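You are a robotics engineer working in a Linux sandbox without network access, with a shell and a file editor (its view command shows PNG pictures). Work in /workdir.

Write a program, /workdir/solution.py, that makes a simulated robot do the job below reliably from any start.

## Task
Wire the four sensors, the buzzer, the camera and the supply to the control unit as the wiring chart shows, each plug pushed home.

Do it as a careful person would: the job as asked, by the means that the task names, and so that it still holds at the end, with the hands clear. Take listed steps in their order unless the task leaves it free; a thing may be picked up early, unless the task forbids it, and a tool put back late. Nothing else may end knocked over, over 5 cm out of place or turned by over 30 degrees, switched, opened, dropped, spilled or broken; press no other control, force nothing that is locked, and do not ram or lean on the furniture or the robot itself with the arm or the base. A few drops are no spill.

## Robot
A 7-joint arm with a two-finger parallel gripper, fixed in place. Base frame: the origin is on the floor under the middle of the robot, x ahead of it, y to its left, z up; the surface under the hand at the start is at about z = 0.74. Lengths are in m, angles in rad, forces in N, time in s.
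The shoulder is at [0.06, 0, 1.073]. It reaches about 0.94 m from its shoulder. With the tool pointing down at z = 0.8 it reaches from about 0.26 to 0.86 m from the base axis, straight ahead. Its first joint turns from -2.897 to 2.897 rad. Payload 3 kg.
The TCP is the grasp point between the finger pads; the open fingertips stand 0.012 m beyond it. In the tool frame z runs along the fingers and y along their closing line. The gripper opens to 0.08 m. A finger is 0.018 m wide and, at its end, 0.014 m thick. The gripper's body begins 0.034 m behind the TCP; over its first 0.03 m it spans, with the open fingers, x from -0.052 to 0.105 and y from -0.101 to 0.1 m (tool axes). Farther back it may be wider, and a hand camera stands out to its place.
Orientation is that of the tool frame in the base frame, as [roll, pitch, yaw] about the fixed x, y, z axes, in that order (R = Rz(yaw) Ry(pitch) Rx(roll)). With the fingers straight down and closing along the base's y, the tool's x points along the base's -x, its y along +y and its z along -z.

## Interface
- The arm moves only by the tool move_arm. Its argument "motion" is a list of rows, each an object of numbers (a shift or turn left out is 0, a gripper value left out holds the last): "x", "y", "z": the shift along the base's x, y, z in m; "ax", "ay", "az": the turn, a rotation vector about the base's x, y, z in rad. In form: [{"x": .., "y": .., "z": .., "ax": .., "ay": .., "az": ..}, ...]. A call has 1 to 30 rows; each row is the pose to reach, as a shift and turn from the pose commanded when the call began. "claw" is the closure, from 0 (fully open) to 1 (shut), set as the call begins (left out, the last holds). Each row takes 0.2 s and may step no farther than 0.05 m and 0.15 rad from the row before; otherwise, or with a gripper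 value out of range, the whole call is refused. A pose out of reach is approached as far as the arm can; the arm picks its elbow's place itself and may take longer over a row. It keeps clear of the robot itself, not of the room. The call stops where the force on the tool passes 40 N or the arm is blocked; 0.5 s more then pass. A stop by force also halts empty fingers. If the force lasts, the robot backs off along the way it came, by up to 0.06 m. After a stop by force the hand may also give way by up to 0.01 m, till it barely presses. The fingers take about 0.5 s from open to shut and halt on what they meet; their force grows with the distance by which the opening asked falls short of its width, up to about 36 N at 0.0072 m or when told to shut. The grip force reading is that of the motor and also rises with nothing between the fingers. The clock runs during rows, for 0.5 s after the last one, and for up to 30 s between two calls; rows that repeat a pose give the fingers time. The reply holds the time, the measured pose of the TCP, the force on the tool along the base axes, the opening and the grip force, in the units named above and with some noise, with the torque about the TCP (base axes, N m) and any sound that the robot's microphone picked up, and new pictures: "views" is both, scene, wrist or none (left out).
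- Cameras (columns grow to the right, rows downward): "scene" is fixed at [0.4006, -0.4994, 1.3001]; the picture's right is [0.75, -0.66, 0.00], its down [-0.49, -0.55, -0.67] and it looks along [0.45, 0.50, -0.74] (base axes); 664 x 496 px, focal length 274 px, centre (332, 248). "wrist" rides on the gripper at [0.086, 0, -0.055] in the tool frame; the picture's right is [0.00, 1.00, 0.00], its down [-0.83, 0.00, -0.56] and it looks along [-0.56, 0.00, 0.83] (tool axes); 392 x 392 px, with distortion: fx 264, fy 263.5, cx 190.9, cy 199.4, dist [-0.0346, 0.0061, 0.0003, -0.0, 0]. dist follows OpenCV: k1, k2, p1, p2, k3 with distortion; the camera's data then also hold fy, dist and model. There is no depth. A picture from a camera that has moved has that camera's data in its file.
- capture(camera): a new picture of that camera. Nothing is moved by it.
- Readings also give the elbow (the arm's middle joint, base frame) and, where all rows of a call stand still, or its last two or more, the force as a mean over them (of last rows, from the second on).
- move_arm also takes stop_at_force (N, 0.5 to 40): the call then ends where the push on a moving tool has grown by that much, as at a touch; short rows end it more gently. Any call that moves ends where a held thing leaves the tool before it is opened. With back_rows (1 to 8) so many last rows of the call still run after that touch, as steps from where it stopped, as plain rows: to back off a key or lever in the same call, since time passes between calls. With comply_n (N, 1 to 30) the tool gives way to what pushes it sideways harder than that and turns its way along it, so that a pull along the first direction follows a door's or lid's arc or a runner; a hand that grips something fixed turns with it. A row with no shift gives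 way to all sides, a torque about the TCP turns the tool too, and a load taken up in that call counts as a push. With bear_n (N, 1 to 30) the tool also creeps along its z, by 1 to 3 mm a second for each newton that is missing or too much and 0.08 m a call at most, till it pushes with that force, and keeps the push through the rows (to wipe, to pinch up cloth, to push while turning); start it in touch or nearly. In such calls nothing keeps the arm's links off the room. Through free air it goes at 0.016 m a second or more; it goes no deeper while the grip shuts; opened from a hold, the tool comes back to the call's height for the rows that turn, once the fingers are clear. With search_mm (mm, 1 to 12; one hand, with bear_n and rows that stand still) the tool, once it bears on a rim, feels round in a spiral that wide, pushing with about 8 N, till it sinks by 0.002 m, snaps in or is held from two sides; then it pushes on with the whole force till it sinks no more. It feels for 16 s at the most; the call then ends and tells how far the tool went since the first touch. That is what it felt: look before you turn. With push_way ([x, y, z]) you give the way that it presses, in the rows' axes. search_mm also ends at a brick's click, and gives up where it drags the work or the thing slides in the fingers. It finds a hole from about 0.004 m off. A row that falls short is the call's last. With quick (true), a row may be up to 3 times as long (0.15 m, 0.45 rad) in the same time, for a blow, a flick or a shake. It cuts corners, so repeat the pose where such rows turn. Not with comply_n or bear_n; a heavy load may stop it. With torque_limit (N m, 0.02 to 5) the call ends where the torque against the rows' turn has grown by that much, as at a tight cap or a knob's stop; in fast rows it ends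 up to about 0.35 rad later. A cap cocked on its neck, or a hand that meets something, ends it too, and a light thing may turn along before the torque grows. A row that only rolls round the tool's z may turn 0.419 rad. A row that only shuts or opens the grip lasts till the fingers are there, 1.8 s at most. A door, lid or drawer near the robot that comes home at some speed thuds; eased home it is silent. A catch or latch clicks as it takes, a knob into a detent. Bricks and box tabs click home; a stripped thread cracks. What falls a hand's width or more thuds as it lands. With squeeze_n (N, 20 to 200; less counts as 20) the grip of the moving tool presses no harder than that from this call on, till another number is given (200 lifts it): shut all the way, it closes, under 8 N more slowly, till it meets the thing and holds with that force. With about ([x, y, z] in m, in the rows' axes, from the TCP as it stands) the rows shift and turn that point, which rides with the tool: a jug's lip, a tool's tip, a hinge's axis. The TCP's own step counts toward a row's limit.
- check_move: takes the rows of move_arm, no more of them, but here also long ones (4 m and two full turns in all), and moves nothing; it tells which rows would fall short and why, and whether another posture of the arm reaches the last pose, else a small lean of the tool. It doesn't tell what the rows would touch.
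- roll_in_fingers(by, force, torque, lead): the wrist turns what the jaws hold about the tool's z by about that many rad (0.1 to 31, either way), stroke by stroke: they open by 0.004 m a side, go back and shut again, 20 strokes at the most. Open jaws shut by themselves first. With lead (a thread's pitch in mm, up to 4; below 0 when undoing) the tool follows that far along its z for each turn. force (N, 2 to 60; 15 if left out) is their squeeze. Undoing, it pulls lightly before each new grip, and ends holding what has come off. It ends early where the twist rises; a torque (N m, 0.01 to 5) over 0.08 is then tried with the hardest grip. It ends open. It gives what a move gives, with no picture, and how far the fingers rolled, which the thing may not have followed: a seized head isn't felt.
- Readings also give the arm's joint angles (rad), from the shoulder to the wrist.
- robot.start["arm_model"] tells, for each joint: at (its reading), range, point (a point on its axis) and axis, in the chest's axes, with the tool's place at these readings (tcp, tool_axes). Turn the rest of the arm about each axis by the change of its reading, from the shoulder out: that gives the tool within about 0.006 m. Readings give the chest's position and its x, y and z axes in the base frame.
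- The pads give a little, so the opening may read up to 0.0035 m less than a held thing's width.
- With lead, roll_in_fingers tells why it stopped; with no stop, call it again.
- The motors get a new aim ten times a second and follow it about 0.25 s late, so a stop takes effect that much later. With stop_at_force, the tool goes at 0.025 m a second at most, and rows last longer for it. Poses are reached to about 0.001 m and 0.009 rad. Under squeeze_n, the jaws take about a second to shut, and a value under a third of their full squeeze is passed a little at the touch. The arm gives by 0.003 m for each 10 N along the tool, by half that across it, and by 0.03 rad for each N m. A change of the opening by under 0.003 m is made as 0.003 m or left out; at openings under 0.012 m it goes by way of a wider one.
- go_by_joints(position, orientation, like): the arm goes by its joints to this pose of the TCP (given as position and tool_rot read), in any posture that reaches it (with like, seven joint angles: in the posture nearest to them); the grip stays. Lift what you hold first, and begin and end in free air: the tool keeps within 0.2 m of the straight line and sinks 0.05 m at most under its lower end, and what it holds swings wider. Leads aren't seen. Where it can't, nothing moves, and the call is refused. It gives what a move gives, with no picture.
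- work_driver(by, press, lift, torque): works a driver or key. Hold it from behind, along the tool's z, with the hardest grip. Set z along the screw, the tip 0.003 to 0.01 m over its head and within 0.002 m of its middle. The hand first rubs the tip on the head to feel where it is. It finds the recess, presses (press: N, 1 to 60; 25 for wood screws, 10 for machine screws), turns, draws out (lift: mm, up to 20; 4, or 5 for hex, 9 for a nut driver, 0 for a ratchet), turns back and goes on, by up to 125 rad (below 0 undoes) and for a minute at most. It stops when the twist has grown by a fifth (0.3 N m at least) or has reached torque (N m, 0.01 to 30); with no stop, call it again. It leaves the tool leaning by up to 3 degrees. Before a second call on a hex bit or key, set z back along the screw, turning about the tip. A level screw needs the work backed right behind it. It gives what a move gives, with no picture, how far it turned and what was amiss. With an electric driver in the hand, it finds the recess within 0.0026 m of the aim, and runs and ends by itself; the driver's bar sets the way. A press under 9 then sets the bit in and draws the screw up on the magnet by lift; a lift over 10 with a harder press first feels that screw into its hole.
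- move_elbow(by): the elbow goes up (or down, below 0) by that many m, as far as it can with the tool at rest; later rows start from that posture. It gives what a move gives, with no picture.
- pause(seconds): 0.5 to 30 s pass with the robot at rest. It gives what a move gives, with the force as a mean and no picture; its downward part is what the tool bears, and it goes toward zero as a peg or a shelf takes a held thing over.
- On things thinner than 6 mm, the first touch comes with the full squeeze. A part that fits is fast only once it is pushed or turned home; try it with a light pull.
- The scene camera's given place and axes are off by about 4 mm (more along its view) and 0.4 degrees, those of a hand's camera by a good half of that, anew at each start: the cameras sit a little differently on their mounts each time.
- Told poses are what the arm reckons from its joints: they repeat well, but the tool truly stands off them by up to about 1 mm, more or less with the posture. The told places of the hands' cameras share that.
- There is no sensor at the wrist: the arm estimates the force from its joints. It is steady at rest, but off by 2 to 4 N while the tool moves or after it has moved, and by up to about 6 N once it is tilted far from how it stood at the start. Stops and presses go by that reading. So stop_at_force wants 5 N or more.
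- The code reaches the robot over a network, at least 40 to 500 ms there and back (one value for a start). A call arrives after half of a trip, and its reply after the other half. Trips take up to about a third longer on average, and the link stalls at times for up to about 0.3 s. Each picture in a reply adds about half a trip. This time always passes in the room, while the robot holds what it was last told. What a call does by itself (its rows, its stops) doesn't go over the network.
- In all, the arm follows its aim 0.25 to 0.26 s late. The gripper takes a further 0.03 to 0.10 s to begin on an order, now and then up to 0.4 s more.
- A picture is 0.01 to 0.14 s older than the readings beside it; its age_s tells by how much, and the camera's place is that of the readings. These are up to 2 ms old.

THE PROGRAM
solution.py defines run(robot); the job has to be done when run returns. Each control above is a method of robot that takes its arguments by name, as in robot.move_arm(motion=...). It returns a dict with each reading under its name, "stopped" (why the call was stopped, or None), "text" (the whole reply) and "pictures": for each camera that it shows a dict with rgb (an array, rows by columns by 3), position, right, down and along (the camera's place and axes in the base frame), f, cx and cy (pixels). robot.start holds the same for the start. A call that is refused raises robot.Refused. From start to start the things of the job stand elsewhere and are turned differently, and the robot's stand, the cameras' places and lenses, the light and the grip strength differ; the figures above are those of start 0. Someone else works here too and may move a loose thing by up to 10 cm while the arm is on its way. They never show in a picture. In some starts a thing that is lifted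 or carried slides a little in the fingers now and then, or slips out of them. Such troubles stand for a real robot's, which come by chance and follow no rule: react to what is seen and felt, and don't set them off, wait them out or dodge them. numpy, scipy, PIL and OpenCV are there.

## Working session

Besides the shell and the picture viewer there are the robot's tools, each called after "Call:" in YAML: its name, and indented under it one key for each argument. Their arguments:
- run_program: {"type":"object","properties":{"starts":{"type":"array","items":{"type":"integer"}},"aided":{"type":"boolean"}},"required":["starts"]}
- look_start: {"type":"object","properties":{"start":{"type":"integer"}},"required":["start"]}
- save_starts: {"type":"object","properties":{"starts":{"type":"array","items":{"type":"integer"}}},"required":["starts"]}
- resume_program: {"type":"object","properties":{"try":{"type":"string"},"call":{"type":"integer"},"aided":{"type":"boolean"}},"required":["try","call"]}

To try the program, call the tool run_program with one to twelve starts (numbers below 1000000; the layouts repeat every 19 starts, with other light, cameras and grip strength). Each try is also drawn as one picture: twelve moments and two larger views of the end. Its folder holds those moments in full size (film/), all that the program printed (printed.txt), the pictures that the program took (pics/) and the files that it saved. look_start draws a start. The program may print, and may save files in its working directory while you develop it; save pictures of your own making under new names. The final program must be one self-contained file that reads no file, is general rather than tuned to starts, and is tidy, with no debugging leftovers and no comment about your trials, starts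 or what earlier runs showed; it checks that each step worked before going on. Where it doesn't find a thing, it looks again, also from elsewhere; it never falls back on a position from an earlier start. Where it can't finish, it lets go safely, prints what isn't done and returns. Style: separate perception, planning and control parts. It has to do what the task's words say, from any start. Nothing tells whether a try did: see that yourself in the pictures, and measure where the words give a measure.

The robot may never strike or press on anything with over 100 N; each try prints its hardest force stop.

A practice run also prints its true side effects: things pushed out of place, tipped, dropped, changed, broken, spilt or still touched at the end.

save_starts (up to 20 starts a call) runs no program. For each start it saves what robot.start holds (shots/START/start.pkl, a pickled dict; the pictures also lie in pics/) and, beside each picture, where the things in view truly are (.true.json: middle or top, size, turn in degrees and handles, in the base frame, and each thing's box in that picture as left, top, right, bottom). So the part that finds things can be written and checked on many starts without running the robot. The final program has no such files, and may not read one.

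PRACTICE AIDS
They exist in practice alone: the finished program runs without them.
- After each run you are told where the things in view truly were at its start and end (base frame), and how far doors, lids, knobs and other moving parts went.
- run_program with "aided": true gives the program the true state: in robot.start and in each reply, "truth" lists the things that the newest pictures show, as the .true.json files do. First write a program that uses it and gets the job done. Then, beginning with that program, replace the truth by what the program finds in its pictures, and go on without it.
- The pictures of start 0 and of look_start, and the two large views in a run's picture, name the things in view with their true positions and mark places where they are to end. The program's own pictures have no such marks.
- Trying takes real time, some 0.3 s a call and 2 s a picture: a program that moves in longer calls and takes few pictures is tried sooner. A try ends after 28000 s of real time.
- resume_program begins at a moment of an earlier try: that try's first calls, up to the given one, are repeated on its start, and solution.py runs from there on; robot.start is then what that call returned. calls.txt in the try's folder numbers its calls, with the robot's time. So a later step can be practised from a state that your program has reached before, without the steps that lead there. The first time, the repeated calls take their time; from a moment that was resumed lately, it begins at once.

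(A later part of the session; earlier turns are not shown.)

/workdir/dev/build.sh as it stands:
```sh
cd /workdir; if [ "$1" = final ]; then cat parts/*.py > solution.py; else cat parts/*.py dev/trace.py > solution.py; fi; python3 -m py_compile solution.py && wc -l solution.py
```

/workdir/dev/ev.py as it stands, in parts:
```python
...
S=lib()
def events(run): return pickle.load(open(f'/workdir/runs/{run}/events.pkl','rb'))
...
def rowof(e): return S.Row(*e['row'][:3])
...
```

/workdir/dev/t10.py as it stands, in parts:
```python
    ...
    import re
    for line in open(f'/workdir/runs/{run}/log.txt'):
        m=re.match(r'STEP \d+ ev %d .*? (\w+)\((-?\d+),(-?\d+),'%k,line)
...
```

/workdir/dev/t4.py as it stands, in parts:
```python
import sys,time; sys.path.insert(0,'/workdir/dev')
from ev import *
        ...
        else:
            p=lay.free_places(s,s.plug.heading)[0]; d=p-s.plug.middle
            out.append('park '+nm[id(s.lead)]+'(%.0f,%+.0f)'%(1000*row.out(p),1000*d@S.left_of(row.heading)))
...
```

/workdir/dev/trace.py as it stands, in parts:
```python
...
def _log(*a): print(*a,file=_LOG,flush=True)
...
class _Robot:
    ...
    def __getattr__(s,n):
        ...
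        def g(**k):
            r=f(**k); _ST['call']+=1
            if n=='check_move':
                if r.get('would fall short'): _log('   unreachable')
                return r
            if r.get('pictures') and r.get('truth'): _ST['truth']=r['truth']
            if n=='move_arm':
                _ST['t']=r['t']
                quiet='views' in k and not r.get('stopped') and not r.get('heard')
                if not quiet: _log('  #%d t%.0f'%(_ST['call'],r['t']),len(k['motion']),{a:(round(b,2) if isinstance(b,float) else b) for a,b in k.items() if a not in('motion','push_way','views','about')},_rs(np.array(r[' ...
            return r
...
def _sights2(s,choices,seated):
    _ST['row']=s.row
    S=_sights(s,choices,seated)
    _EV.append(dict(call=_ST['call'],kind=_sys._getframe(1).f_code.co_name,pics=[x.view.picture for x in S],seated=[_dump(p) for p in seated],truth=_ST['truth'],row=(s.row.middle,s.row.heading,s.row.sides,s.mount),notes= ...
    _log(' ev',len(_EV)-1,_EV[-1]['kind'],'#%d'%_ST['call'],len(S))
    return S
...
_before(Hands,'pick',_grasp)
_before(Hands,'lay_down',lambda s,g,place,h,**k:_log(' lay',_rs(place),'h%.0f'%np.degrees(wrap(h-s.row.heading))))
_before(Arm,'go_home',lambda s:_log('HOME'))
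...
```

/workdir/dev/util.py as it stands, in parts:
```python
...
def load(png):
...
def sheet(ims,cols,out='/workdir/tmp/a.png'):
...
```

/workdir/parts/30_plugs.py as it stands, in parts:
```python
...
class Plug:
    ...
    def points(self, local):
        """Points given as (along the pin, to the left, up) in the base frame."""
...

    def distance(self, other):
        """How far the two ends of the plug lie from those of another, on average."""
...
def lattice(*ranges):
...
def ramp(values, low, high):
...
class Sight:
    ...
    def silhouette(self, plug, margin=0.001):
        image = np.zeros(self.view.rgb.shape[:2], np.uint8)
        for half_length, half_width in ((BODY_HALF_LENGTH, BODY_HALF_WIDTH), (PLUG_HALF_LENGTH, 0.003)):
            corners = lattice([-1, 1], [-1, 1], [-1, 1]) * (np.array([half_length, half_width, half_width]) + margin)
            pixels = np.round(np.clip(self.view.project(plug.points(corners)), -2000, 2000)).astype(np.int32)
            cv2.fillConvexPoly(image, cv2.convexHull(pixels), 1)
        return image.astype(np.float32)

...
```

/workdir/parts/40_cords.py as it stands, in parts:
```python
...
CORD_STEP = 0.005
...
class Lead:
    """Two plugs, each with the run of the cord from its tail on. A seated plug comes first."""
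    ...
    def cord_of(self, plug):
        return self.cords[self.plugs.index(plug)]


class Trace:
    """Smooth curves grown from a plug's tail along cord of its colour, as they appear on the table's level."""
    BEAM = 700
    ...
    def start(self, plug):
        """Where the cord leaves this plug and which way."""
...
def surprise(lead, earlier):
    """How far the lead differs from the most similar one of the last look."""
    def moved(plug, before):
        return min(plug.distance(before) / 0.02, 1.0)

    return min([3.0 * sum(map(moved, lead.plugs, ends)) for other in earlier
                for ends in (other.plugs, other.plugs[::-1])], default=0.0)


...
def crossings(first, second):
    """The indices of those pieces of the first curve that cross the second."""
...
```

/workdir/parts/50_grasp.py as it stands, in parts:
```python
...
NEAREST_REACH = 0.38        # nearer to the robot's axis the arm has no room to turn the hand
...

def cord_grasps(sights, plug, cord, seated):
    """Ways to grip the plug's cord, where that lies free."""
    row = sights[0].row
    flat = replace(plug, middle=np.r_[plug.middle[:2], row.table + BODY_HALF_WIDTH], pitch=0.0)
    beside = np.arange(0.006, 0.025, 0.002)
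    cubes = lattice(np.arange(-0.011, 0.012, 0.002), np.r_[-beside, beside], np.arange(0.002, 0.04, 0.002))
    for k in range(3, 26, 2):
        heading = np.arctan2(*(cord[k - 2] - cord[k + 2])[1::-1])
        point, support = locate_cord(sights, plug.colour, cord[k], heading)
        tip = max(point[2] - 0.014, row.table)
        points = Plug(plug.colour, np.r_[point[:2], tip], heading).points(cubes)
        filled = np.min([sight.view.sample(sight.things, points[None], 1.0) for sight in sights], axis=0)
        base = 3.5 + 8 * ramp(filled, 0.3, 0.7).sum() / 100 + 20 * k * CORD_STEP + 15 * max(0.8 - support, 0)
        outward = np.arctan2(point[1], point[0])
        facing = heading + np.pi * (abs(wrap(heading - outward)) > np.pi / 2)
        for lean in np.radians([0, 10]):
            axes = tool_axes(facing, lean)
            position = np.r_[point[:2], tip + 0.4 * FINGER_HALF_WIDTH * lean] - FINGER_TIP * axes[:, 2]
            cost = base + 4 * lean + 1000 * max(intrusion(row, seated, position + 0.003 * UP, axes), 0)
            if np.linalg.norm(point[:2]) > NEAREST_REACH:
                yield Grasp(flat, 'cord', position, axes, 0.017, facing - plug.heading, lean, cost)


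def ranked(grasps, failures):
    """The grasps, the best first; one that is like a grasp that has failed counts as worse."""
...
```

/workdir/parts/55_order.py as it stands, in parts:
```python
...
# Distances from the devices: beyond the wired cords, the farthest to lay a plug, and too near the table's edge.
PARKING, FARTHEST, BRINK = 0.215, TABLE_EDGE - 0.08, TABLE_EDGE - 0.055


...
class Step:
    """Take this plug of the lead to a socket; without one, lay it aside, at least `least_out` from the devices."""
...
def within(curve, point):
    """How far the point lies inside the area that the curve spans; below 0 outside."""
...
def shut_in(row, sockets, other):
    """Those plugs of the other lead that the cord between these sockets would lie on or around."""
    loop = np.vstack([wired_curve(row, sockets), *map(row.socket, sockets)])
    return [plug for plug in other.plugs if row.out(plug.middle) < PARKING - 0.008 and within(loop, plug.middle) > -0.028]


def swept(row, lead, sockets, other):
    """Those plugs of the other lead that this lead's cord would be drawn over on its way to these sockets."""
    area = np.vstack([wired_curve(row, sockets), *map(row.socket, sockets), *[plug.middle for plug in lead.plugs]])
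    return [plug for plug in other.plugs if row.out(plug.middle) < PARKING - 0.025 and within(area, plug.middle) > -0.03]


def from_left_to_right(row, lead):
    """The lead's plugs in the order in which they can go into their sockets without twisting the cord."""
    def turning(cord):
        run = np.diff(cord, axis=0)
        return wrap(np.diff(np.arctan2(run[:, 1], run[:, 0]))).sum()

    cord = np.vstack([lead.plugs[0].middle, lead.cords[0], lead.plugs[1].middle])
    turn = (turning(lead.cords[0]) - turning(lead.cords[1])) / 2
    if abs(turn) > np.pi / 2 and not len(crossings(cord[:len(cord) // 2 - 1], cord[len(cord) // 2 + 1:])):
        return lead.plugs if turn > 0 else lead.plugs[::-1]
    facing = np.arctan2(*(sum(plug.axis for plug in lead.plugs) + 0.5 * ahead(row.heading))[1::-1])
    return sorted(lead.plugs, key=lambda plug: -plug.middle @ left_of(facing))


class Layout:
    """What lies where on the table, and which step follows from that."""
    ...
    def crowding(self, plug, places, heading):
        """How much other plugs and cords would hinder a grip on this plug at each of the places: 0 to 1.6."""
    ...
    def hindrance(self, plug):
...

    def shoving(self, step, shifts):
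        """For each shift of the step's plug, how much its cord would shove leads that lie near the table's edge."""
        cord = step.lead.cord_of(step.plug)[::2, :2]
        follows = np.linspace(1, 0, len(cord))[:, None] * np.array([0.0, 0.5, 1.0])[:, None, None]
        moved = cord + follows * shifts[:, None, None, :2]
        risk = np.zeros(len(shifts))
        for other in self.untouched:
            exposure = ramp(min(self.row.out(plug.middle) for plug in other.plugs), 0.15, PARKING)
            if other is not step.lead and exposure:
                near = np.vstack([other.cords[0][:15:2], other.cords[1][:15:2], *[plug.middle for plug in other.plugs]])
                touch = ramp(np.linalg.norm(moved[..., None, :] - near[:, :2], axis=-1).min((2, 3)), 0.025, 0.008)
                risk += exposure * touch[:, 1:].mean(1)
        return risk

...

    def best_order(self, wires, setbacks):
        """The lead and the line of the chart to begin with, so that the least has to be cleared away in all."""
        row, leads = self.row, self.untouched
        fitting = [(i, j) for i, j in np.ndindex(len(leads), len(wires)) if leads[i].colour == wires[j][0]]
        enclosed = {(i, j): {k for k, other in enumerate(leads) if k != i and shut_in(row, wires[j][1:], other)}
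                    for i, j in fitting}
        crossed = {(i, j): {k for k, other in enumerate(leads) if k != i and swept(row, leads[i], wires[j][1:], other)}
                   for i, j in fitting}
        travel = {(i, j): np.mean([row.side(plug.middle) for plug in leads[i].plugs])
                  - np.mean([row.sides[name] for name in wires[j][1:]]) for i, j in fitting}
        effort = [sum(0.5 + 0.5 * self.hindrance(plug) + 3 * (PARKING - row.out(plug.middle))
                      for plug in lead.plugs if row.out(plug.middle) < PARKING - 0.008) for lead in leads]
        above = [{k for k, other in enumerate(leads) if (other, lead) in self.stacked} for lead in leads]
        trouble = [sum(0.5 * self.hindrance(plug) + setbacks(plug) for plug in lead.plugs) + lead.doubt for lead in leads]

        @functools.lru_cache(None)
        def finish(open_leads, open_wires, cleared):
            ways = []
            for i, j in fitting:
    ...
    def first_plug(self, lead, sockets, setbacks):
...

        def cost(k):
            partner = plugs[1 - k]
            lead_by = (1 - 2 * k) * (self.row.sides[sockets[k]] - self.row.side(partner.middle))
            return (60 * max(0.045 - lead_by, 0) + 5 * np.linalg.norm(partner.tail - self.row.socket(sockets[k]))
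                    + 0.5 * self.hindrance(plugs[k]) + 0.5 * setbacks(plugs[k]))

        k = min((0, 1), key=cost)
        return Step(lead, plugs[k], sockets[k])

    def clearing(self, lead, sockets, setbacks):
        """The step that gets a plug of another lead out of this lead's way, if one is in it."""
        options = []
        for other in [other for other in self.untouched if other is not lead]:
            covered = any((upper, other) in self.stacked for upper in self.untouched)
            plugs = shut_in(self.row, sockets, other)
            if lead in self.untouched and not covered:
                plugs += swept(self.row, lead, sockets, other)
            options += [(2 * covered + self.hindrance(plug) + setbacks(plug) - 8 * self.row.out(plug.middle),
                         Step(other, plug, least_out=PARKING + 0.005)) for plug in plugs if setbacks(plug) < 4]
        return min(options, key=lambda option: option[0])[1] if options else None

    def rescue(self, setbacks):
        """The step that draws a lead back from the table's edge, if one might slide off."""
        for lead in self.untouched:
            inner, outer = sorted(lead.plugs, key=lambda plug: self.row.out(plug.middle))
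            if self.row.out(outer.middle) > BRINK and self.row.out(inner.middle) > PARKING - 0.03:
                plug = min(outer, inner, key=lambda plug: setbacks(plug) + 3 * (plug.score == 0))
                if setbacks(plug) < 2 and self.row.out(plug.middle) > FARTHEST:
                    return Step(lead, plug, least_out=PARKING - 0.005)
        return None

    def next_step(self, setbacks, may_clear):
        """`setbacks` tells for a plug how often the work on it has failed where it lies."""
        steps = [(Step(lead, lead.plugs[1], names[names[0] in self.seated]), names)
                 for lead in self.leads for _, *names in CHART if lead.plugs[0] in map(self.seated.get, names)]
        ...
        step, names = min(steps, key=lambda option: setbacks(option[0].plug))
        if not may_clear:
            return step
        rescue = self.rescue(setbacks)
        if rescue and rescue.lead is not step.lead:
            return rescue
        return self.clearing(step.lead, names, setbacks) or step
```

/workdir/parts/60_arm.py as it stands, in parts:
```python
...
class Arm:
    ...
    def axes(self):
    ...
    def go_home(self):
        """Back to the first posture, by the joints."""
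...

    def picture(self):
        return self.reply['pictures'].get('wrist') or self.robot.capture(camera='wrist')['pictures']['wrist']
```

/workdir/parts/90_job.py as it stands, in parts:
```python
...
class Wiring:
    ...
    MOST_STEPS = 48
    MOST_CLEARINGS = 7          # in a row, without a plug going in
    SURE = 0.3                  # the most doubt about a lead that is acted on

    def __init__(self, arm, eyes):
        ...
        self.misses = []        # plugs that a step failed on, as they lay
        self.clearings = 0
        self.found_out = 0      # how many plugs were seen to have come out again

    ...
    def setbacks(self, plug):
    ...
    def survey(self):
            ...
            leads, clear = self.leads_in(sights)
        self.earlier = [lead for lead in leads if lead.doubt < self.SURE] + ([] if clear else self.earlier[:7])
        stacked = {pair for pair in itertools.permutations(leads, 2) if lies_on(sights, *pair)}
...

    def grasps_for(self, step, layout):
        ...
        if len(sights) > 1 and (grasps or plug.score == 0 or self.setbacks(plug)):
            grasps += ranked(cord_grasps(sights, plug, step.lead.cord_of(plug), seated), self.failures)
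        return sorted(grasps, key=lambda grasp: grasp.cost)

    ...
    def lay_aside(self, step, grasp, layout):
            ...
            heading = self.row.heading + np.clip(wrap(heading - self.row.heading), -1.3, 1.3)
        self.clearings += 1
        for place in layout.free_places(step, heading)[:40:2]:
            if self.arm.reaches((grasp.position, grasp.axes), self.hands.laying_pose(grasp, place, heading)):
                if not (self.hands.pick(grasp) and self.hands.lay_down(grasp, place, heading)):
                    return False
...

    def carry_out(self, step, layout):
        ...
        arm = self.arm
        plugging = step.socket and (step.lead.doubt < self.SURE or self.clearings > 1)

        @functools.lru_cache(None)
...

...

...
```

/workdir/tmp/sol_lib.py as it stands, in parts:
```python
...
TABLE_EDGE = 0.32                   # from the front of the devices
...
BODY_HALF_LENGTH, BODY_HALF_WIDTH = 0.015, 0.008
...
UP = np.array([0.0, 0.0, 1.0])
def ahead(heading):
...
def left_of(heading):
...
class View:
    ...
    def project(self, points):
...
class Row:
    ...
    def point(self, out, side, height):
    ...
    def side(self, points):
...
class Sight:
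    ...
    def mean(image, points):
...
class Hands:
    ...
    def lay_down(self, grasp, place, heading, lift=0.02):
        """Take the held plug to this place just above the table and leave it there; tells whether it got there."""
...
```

View /workdir/tmp/a.png

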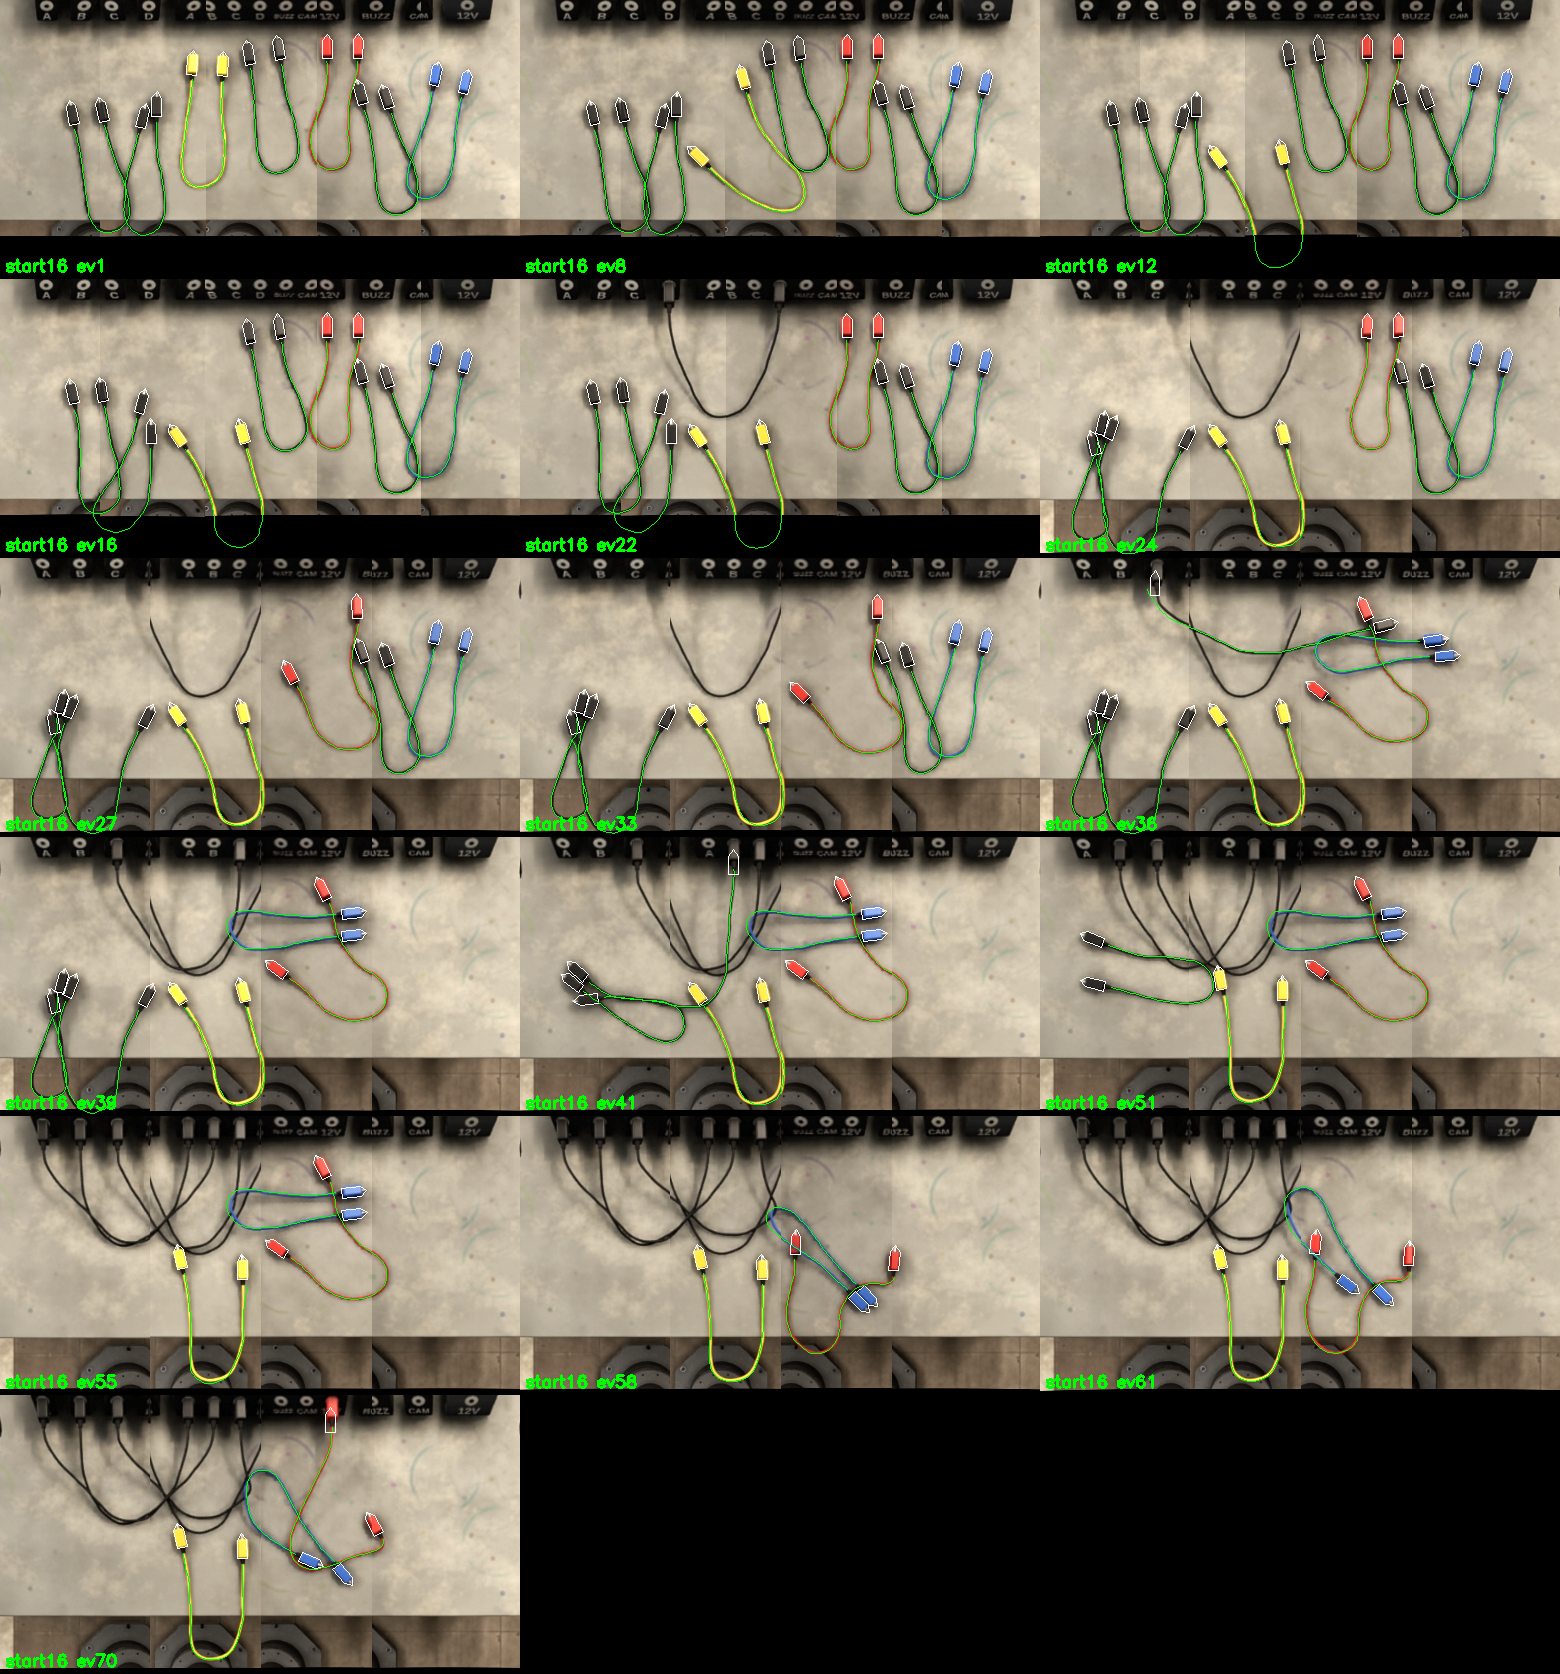

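```bash
cd /workdir && python3 - <<'E'
def sub(path, old, new):
    s=open(path).read(); assert s.count(old)==1,(path,old,s.count(old)); open(path,'w').write(s.replace(old,new))
def between(path, start, end, new):
    s=open(path).read(); a=s.index(start); b=s.index(end,a) if end else len(s); open(path,'w').write(s[:a]+new+s[b:])

# silhouettes of plugs beside or behind the camera
sub('parts/30_plugs.py','''            pixels = np.round(np.clip(self.view.project(plug.points(corners)), -2000, 2000)).astype(np.int32)
            cv2.fillConvexPoly(image, cv2.convexHull(pixels), 1)
''','''            corners = plug.points(corners)
            if ((corners - self.view.place) @ self.view.axes[2]).min() > 0.05:
                cv2.fillConvexPoly(image, cv2.convexHull(np.round(self.view.project(corners)).astype(np.int32)), 1)
''')
sub('parts/40_cords.py','''    """How far the lead differs from the most similar one of the last look."""
''','''    """How far the lead differs from the most similar one of the last look, or else from one with its ends together."""
''')
sub('parts/40_cords.py','''    return min([3.0 * sum(map(moved, lead.plugs, ends)) for other in earlier
                for ends in (other.plugs, other.plugs[::-1])], default=0.0)
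''','''    return min([3.0 * sum(map(moved, lead.plugs, ends)) for other in earlier for ends in (other.plugs, other.plugs[::-1])],
               default=3.0 * float(ramp(Plug.distance(*lead.plugs), 0.06, 0.09)))
''')

# cord grasps keep off other cords
P='parts/50_grasp.py'
sub(P,'''def cord_grasps(sights, plug, cord, seated):
    """Ways to grip the plug's cord, where that lies free."""
''','''def cord_grasps(sights, plug, cord, other_cords, seated):
    """Ways to grip the plug's cord, where that lies free."""
''')
sub(P,'''        base = 3.5 + 8 * ramp(filled, 0.3, 0.7).sum() / 100 + 20 * k * CORD_STEP + 15 * max(0.8 - support, 0)
''','''        gap = np.linalg.norm((np.vstack([cord[k + 12:], *other_cords]) - cord[k])[:, :2], axis=1).min()
        base = (3.5 + 8 * ramp(filled, 0.3, 0.7).sum() / 100 + 20 * k * CORD_STEP + 15 * max(0.8 - support, 0)
                + 10 * ramp(gap, 0.016, 0.008))
''')

P='parts/55_order.py'
sub(P,'''PARKING, FARTHEST, BRINK = 0.215, TABLE_EDGE - 0.08, TABLE_EDGE - 0.055
''','''PARKING, FARTHEST, BRINK = 0.22, TABLE_EDGE - 0.08, TABLE_EDGE - 0.06
''')
sub(P,'row.out(plug.middle) < PARKING - 0.008 and within(loop','row.out(plug.middle) < PARKING - 0.013 and within(loop')
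sub(P,'row.out(plug.middle) < PARKING - 0.025 and within(area','row.out(plug.middle) < PARKING - 0.06 and within(area')
sub(P,'if row.out(plug.middle) < PARKING - 0.008) for lead in leads]','if row.out(plug.middle) < PARKING - 0.013) for lead in leads]')
sub(P,'''def from_left_to_right(row, lead):''','''def passes_over(plug, place, lead):
    """Whether the plug, on its way to this place, passes over its partner or the partner's end of the cord."""
    partner = lead.partner_of(plug)
    strand = np.vstack([partner.middle + 0.1 * partner.axis, lead.cord_of(partner)[:30]])
    return len(crossings(np.array([plug.middle, place]), strand)) > 0


def shoves(row, cord, shifts, points):
    """How far a cord would shove each point, in all and outward, for each shift of the plug at its first end."""
    follows = np.linspace(1, 0.25, len(cord))[8:-2:2]
    normals = np.cross(UP, cord[10::2] - cord[6:-4:2])
    normals /= np.linalg.norm(normals, axis=1, keepdims=True) + 1e-9
    stages = np.linspace(0, 1, 7)[:, None]
    moved = cord[8:-2:2] + (stages * follows)[..., None] * shifts[:, None, None]
    touches = np.linalg.norm(moved[..., None, :2] - points[:, :2], axis=-1) < 0.018
    pushes = touches * ((1 - stages) * follows * (shifts @ normals.T)[:, None])[..., None]
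    return np.abs(pushes).max((1, 2)), (-pushes * (normals @ ahead(row.heading))[:, None]).max((1, 2))


def fall_risk(out):
    return 8 * ramp(out, BRINK, TABLE_EDGE - 0.01)


def from_left_to_right(row, lead):''')
between(P,'    def shoving(self','    def best_order','''    def upset(self, step, places):
        """For each place, what the plug's cord would shove on the way, and how it might be shoved off there later."""
        row, costs = self.row, np.zeros(len(places))
        for other in [lead for lead in self.untouched if lead is not step.lead]:
            for plug in other.plugs:
                ends = np.vstack([plug.middle, other.cord_of(plug)[[2, 7, 12]]])
                far, outward = shoves(row, step.lead.cord_of(step.plug), places - step.plug.middle, ends)
                out = row.out(plug.middle)
                costs += 15 * far.max(1) + fall_risk(out + (outward * [1, 1, 0.7, 0.4]).max(1)) - fall_risk(out)
                if out < PARKING - 0.04:
                    to_park = (out - PARKING) * ahead(row.heading)
                    costs += 0.4 * fall_risk(row.out(places) + shoves(row, other.cord_of(plug), to_park[None], places)[1][0])
        return costs

    def free_places(self, step, heading):
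        """Places to lay the plug aside and their costs, the best first: free, near, and with little upset."""
        row, plug = self.row, step.plug
        outs, sides = lattice(np.arange(0.1, FARTHEST + 0.001, 0.01), row.side(plug.middle) + np.arange(-0.14, 0.141, 0.01)).T
        places = row.point(outs[:, None], sides[:, None], BODY_HALF_WIDTH)
        shifts = places - plug.middle
        distances = np.linalg.norm(shifts, axis=1)
        short = step.least_out - outs
        costs = (2.5 * self.crowding(plug, places, heading) + self.upset(step, places)
                 + 5 * distances + 10 * np.abs(shifts @ left_of(plug.heading)) + 3 * (distances < 0.03)
                 + (short > 0.001) * (3 + 15 * short + 10 * (outs < row.out(plug.middle) + 0.03))
                 + 30 * np.maximum(np.abs(sides) - 0.37, 0)
                 + 100 * np.maximum(NEAREST_REACH + 0.02 - np.linalg.norm(places[:, :2], axis=1), 0)
                 + 50 * np.maximum(np.linalg.norm(places - step.lead.partner_of(plug).tail, axis=1) - 0.32, 0))
        costs += [2 * passes_over(plug, place, step.lead) + sum(within(loop, place) > 0 for loop in self.loops)
                  for place in places]
        order = np.argsort(costs)
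        return places[order], costs[order]

''')
between(P,'        def cost(k):','        k = min((0, 1)','''        def cost(k):
            partner, socket = plugs[1 - k], self.row.socket(sockets[k])
            lead_by = (1 - 2 * k) * self.row.side(socket) - (1 - 2 * k) * self.row.side(partner.middle)
            return (60 * max(0.045 - lead_by, 0) + 2 * passes_over(plugs[k], socket, lead)
                    + 5 * np.linalg.norm(partner.tail - socket) + 0.5 * self.hindrance(plugs[k]) + 0.5 * setbacks(plugs[k]))

''')
between(P,'    def clearing(self','    def next_step','''    def clearing(self, lead, sockets, setbacks):
        """The step that gets a plug of another lead out of this lead's way, if one is in it."""
        row, options = self.row, []
        for other in [other for other in self.untouched if other is not lead]:
            covered = any((upper, other) in self.stacked for upper in self.untouched)
            needed = shut_in(row, sockets, other)
            helpful = swept(row, lead, sockets, other) if lead in self.untouched and not covered else []
            plugs = [plug for plug in other.plugs if plug in needed + helpful]
            inner, outer = sorted(other.plugs, key=lambda plug: row.out(plug.middle))
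            if outer in plugs and row.out(outer.middle) - row.out(inner.middle) > 0.09 and setbacks(inner) < 2:
                plugs = [inner]     # else the cord would draw the outer plug back
            for plug in plugs:
                step = Step(other, plug, least_out=PARKING)
                cost = self.free_places(step, plug.heading)[1][0] + self.hindrance(plug) + setbacks(plug)
                if setbacks(plug) < 4 and (needed or cost < 4):
                    options.append((cost + 2 * covered - 8 * row.out(plug.middle), step))
        return min(options, key=lambda option: option[0])[1] if options else None

    def rescue(self, setbacks):
        """The step that draws a plug back from the table's edge, if one might slide off."""
        steps = [Step(lead, plug, least_out=PARKING - 0.01) for lead in self.untouched for plug in lead.plugs
                 if self.row.out(plug.middle) > BRINK and plug.score > 0 and setbacks(plug) < 3]
        return max(steps, key=lambda step: self.row.out(step.plug.middle), default=None)

''')
between(P,'        if not may_clear:',None,'''        if not may_clear:
            return step
        rescue, clearing = self.rescue(setbacks), self.clearing(step.lead, names, setbacks)
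        if rescue and (clearing or rescue.plug is not step.plug):
            return rescue
        return clearing or step
''')
sub(P,'lead_by = (1 - 2 * k) * self.row.side(socket) - (1 - 2 * k) * self.row.side(partner.middle)','lead_by = (1 - 2 * k) * (self.row.side(socket) - self.row.side(partner.middle))')
sub('parts/40_cords.py','''        return self.cords[self.plugs.index(plug)]
''','''        return self.cords[self.plugs.index(plug)]

    def partner_of(self, plug):
        return self.plugs[1 - self.plugs.index(plug)]
''')

P='parts/90_job.py'
sub(P,'''            grasps += ranked(cord_grasps(sights, plug, step.lead.cord_of(plug), seated), self.failures)
''','''            cords = [lead.cords[0] for lead in layout.leads if lead is not step.lead]
            grasps += ranked(cord_grasps(sights, plug, step.lead.cord_of(plug), cords, seated), self.failures)
''')
sub(P,'layout.free_places(step, heading)[:40:2]','layout.free_places(step, heading)[0][:40:2]')
sub(P,'''        self.clearings += 1
''','''        lift = 0.02 + 0.025 * min(self.detours, 2)      # higher each time, to shake off what hangs on
        self.clearings += 1
        self.detours = self.detours + 1 if step.socket else 0
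''')
sub(P,'self.hands.lay_down(grasp, place, heading)','self.hands.lay_down(grasp, place, heading, lift)')
sub(P,'''        self.clearings = 0
        return True''','''        self.clearings = self.detours = 0
        return True''')
sub(P,'''        self.clearings = 0
        self.found_out''','''        self.clearings = 0      # plugs laid aside since one last went in
        self.detours = 0        # how often in a row a plug meant for its socket was laid aside instead
        self.found_out''')
sub(P,'MOST_CLEARINGS = 7          # in a row, without a plug going in','MOST_CLEARINGS = 9')
sub(P,'''        plugging = step.socket and (step.lead.doubt < self.SURE or self.clearings > 1)
''','''        plugging = step.socket and (step.lead in layout.untouched or step.lead.doubt < self.SURE or self.detours > 1)
''')
sub(P,'''        self.earlier = [lead for lead in leads if lead.doubt''','''        self.arm.straighten()
        self.earlier = [lead for lead in leads if lead.doubt''')
sub('parts/60_arm.py','''    def picture(self):''','''    def straighten(self):
        """Undo a twist of the upper arm, which builds up over many moves and narrows the reach."""
        if abs(self.reply['joint angles'][2] - self.robot.start['joint angles'][2]) > 0.4:
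            self.go_home()

    def picture(self):''')
sub('dev/trace.py',"if r.get('would fall short'): _log('   unreachable')","if r.get('would fall short'): _log('   unreachable',_ST.get('j'),r['text'][:160].replace('\\n',' '))")
sub('dev/trace.py',"                _ST['t']=r['t']\n","                _ST['t']=r['t']; _ST['j']=np.round(r['joint angles'],1).tolist()\n")
sub('dev/trace.py',"'#%d'%_ST['call'],len(S))","'#%d'%_ST['call'],len(S),_ST.get('j'))")
sub('dev/trace.py',"lambda s,g,place,h,**k:","lambda s,g,place,h,*a,**k:")
sub('dev/t4.py',"lay.free_places(s,s.plug.heading)[0];","lay.free_places(s,s.plug.heading)[0][0];")
E
cat > dev/t12.py <<'E'
"""replay the planner on logged surveys: t12.py run:ev,ev.. (draws the step)"""
import sys,time; sys.path.insert(0,'/workdir/dev')
from ev import *; from sv import top
import re
ims=[]
for a in sys.argv[1:]:
    run,ks=a.split(':'); E=events(run)
    stk=[eval(re.search(r'stacked (\[.*\])',l)[1]) for l in open(f'/workdir/runs/{run}/log.txt') if 'leads:' in l]
    idx=[k for k,e in enumerate(E) if 'leads' in e]
    for k in map(int,ks.split(',')):
        e=E[k]; row=rowof(e); L=[S.Lead(tuple(plug(p) for p in P),C,d) for P,C,d in e['leads']]
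        seated={n:plug(d) for n,d in zip(e['names'],e['seated'])}
        for l in L:
            for n,p in seated.items():
                if p.distance(l.plugs[0])<0.002: seated[n]=l.plugs[0]
        t0=time.process_time()
        lay=S.Layout(row,L,seated,{(L[i],L[j]) for i,j in stk[idx.index(k)]}); s=lay.next_step(lambda p:0,True)
        im,px=top(e,0.0011/0.68)
        if s.socket: to=row.socket(s.socket); c=0
        else: P,C=lay.free_places(s,s.plug.heading); to,c=P[0],C[0]
        cv2.arrowedLine(im,tuple(map(int,px(s.plug.middle))),tuple(map(int,px(to))),(255,0,255),2)
        cv2.putText(im,f'{run[4:]} ev{k} c{c:.1f} cpu{time.process_time()-t0:.1f}',(5,im.shape[0]-8),0,0.55,(0,255,0),2); ims.append(im)
sheet(ims,3)
E
python3 dev/t12.py 013_start14:1,5,8 013_start16:1,8,12,22,24,27,55 013_start12:0,2,18,23 013_start1:6
```

```text
(no output)
```

View /workdir/tmp/a.png

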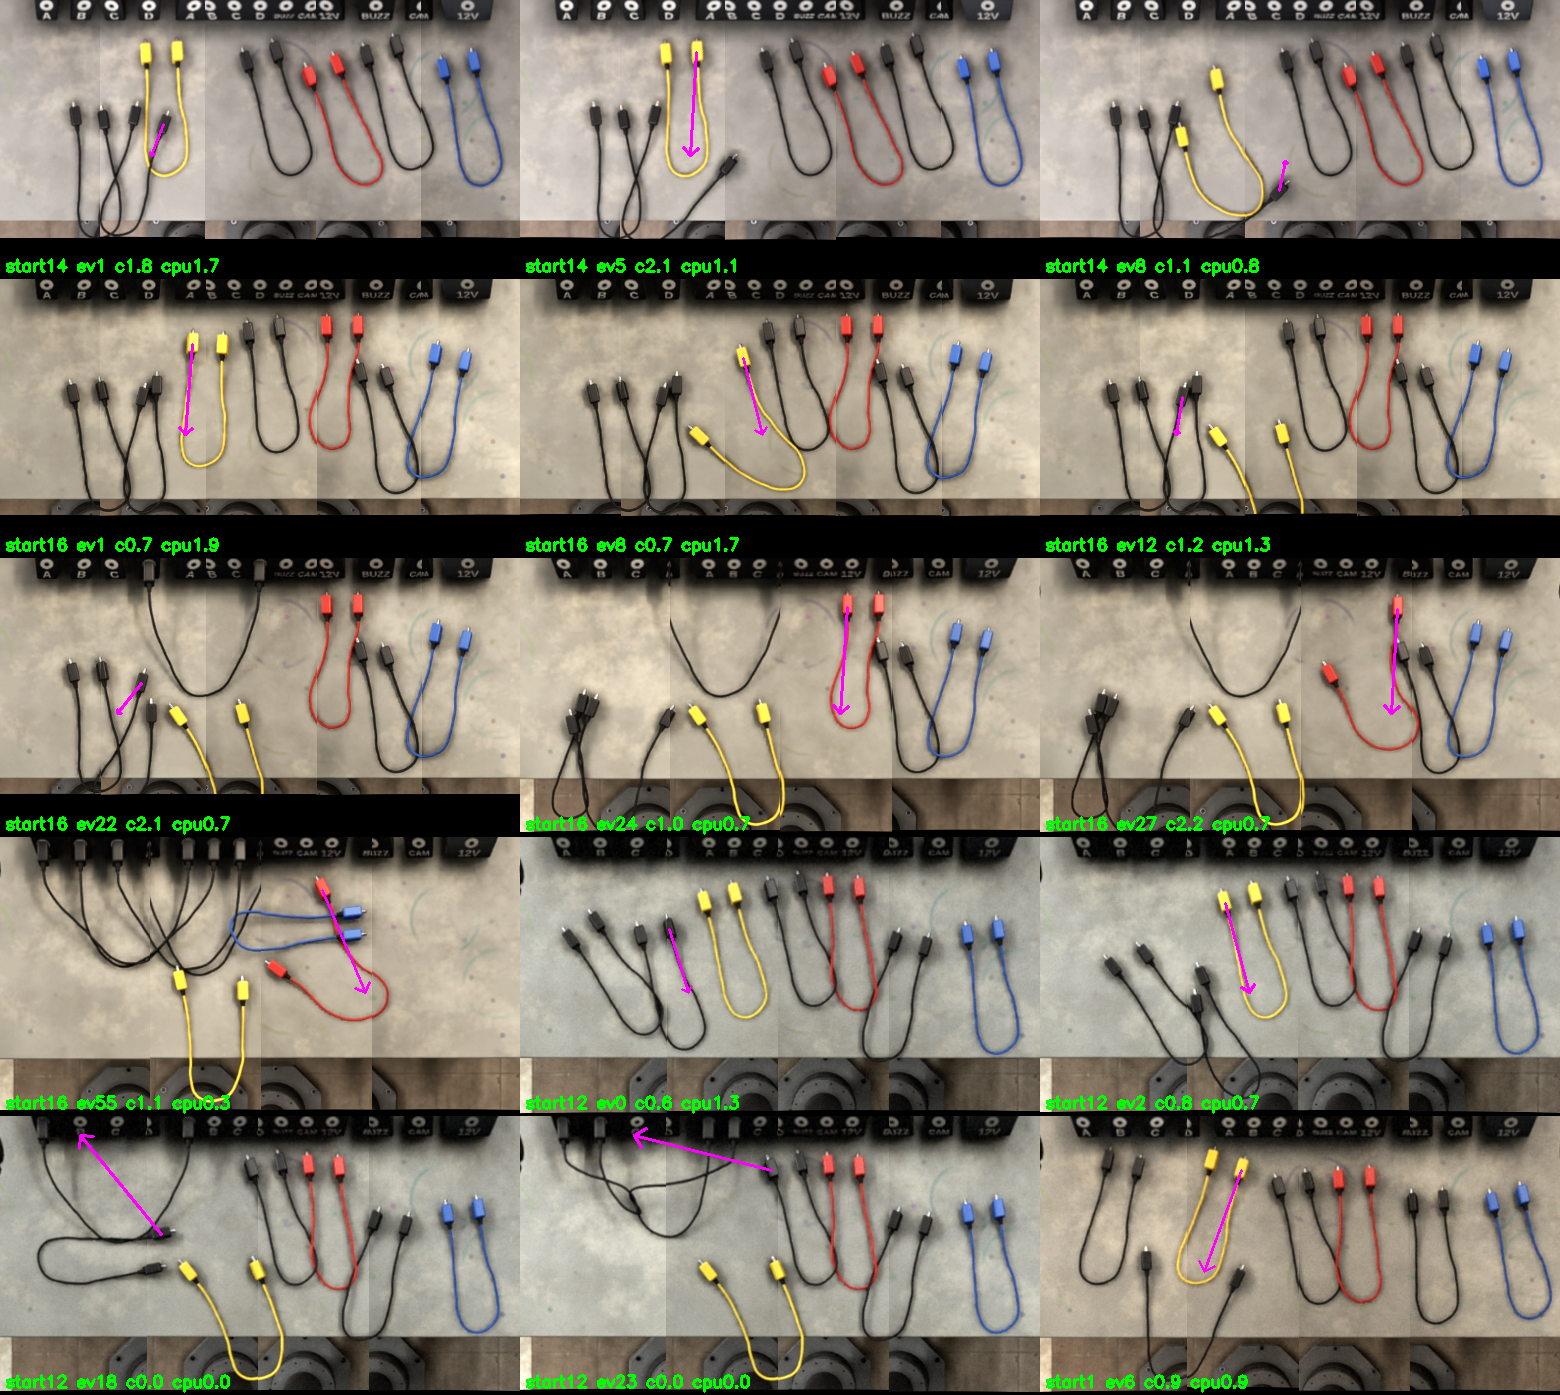

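```bash
cd /workdir && cat > dev/t13.py <<'E'
import sys,time,re; sys.path.insert(0,'/workdir/dev')
from ev import *
import glob
D=[]
if not os.path.exists('/workdir/tmp/park.pkl'):
  for run in [os.path.basename(p) for p in sorted(glob.glob('/workdir/runs/01[13]_*'))]:
    E=events(run); txt=open(f'/workdir/runs/{run}/log.txt').read(); idx=[k for k,e in enumerate(E) if 'leads' in e]
    for m in re.finditer(r'STEP \d+ ev (\d+) #\d+ aside (\w+)\((-?\d+),(-?\d+),(.*?)RESULT \d+ (\w+)',txt,re.S):
        l=re.search(r' lay \((-?\d+),(-?\d+)',m[5])
        if m[6]!='ok' or 'grasp plug' not in m[5] or not l: continue
        k=int(m[1]); e,e2=E[k],E[idx[idx.index(k)+1]]; row=rowof(e)
        p=row.point(int(m[3])/1000,int(m[4])/1000,0.008); to=row.point(int(l[1])/1000,int(l[2])/1000,0.008)
        f=lambda e,p:min([(np.linalg.norm(P[j]['plug'][1]-p),C[j]) for P,C,d in e['leads'] for j in(0,1) if P[j]['plug'][0]==m[2]],key=lambda x:x[0])
        (d0,c0),(d1,c1)=f(e,p),f(e2,to)
        if d1<0.07: D.append((run,k,c0,c1,to-p))
  pickle.dump(D,open('/workdir/tmp/park.pkl','wb'))
D=pickle.load(open('/workdir/tmp/park.pkl','rb'))
def rs(c,n=39): return np.array([np.interp(np.linspace(0,1,n),np.linspace(0,1,len(c)),c[:,j]) for j in range(2)]).T
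def bend(cord,shifts,mu,free,stages=6):
    run=np.diff(cord,axis=0); length=np.linalg.norm(run,axis=1).mean()
    theta=np.tile(np.arctan2(run[:,1],run[:,0]),(len(shifts),1)); s=np.linspace(0,1,len(run))
    modes=np.array([np.sin(k*np.pi*s)/k for k in(1,2,3,4)]+[free*s])
    for st in range(1,stages+1):
        J=length*np.stack([-np.sin(theta),np.cos(theta)],1)@modes.T
        a=J.transpose(0,2,1)@np.linalg.solve(J@J.transpose(0,2,1)+mu*np.eye(2),-shifts[...,None]/stages)
        theta=theta+a[...,0]@modes
    return cord[0]+shifts[:,None]+np.concatenate([np.zeros((len(shifts),1,2)),length*np.cumsum(np.stack([np.cos(theta),np.sin(theta)],-1),1)],1)
def err(f): 
    e=np.array([np.linalg.norm(f(rs(c0),s[:2])-rs(c1),axis=1)[[10,19,28,38]] for _,_,c0,c1,s in D])*1000
    return np.round(e.mean(0)),np.round(np.percentile(e,90,axis=0))
print(len(D),'none',err(lambda c,s:c)); print('linear',err(lambda c,s:c+np.linspace(1,.25,39)[:,None]*s))
for mu in(1e-5,2e-4,5e-4,1e-3,3e-3):
    for free in(0,0.5,1): print(mu,free,err(lambda c,s:bend(c,s[None],mu,free)[0]))
E
python3 dev/t13.py
```

```text
73 none (array([92., 89., 35., 16.]), array([136., 152.,  67.,  44.]))
linear (array([37., 86., 49., 23.]), array([ 60., 133.,  77.,  36.]))
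1e-05 0 (array([25., 32., 27., 25.]), array([53., 76., 58., 49.]))
1e-05 0.5 (array([26., 33., 25., 24.]), array([54., 77., 63., 49.]))
1e-05 1 (array([28., 36., 27., 24.]), array([55., 82., 68., 50.]))
0.0002 0 (array([25., 29., 25., 22.]), array([53., 71., 52., 44.]))
0.0002 0.5 (array([26., 31., 24., 22.]), array([54., 74., 59., 45.]))
0.0002 1 (array([28., 34., 25., 22.]), array([55., 79., 66., 45.]))
0.0005 0 (array([25., 28., 24., 21.]), array([52., 65., 46., 39.]))
0.0005 0.5 (array([25., 28., 23., 21.]), array([53., 68., 55., 38.]))
0.0005 1 (array([27., 31., 23., 21.]), array([55., 76., 62., 38.]))
0.001 0 (array([25., 29., 25., 21.]), array([52., 63., 44., 37.]))
0.001 0.5 (array([25., 29., 24., 20.]), array([53., 62., 49., 36.]))
0.001 1 (array([26., 29., 23., 20.]), array([52., 71., 57., 36.]))
0.003 0 (array([29., 44., 38., 33.]), array([57., 69., 62., 54.]))
0.003 0.5 (array([28., 41., 37., 32.]), array([55., 66., 56., 52.]))
0.003 1 (array([27., 38., 34., 30.]), array([54., 64., 56., 50.]))
```

```bash
cd /workdir && cat > dev/edit.py <<'E'
def sub(path, old, new):
    s=open(path).read(); assert s.count(old)==1,(path,old,s.count(old)); open(path,'w').write(s.replace(old,new))
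def between(path, start, end, new):
    s=open(path).read(); a=s.index(start); b=s.index(end,a) if end else len(s); open(path,'w').write(s[:a]+new+s[b:])
E
python3 - <<'E'
import sys; sys.path.insert(0,'/workdir/dev')
from edit import *
P='parts/55_order.py'
between(P,'def shoves(row','def fall_risk','''def bend(cord, shifts, stages=7):
    """How a springy cord lies as the plug at its first end makes each shift: shifts by stages by points by 2."""
    run = np.diff(cord[::2, :2], axis=0)
    length = np.linalg.norm(run, axis=1).mean()
    modes = np.array([np.sin(k * np.linspace(0, np.pi, len(run))) / k for k in (1, 2, 3, 4)])
    headings = [np.tile(np.arctan2(run[:, 1], run[:, 0]), (len(shifts), 1))]
    for _ in range(stages):     # the least bending that leaves the far end nearly where it is
        effect = length * np.stack([-np.sin(headings[-1]), np.cos(headings[-1])], 1) @ modes.T
        pull = np.linalg.solve(effect @ effect.transpose(0, 2, 1) + 7e-4 * np.eye(2), -shifts[:, :2, None] / stages)
        headings.append(headings[-1] + (pull * effect).sum(1) @ modes)
    headings = np.stack(headings, 1)
    return (cord[0, :2] + np.linspace(0, 1, stages + 1)[:, None, None] * shifts[:, None, None, :2]
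            + length * np.cumsum(np.stack([np.cos(headings), np.sin(headings)], -1), axis=2))


def shoves(row, shapes, points):
    """How far a cord that goes through these shapes shoves each point, in all and outward: shifts by points."""
    along = (shapes[:, :-1, 4:] - shapes[:, :-1, 2:-2])[:, :, ::2] / (4 * CORD_STEP)
    shapes = shapes[:, :, 3:-1:2]
    moves = np.diff(shapes, axis=1)
    moves -= along * (along * moves).sum(-1, keepdims=True)
    to_come = np.cumsum(moves[:, ::-1], axis=1)[:, ::-1].reshape(len(shapes), -1, 2)
    offsets = points[:, :2] - shapes[:, :-1].reshape(len(shapes), -1, 1, 2)
    far = np.linalg.norm(to_come, axis=-1, keepdims=True)
    met = ((offsets ** 2).sum(-1) < 0.02 ** 2) & (np.einsum('skpd,skd->skp', offsets, to_come) > -0.005 * far)
    return (met * far).max(1), (met * (to_come @ -ahead(row.heading)[:2])[..., None]).max(1)


''')
between(P,'        row, costs = self.row, np.zeros(len(places))','    def free_places','''        row, costs = self.row, np.zeros(len(places))
        shapes = bend(step.lead.cord_of(step.plug), places - step.plug.middle)
        for other in [lead for lead in self.untouched if lead is not step.lead]:
            for plug in other.plugs:
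                out, cord = row.out(plug.middle), other.cord_of(plug)
                far, outward = shoves(row, shapes, np.vstack([plug.middle, cord[[2, 8, 14]]]))
                costs += 15 * (far * [1, 1, 0.6, 0.3]).max(1)
                costs += fall_risk(out + (outward * [1, 1, 0.6, 0.3]).max(1)) - fall_risk(out)
                if out < PARKING - 0.04:
                    later = bend(cord, (out - PARKING) * ahead(row.heading)[None])
                    costs += 0.4 * fall_risk(row.out(places) + shoves(row, later, places)[1][0])
        return costs

''')
E
python3 dev/t12.py 013_start14:1,5,8 013_start16:1,8,12,22,24,27,55 013_start12:0,2 013_start1:0,3,6
```

```text
(no output)
```

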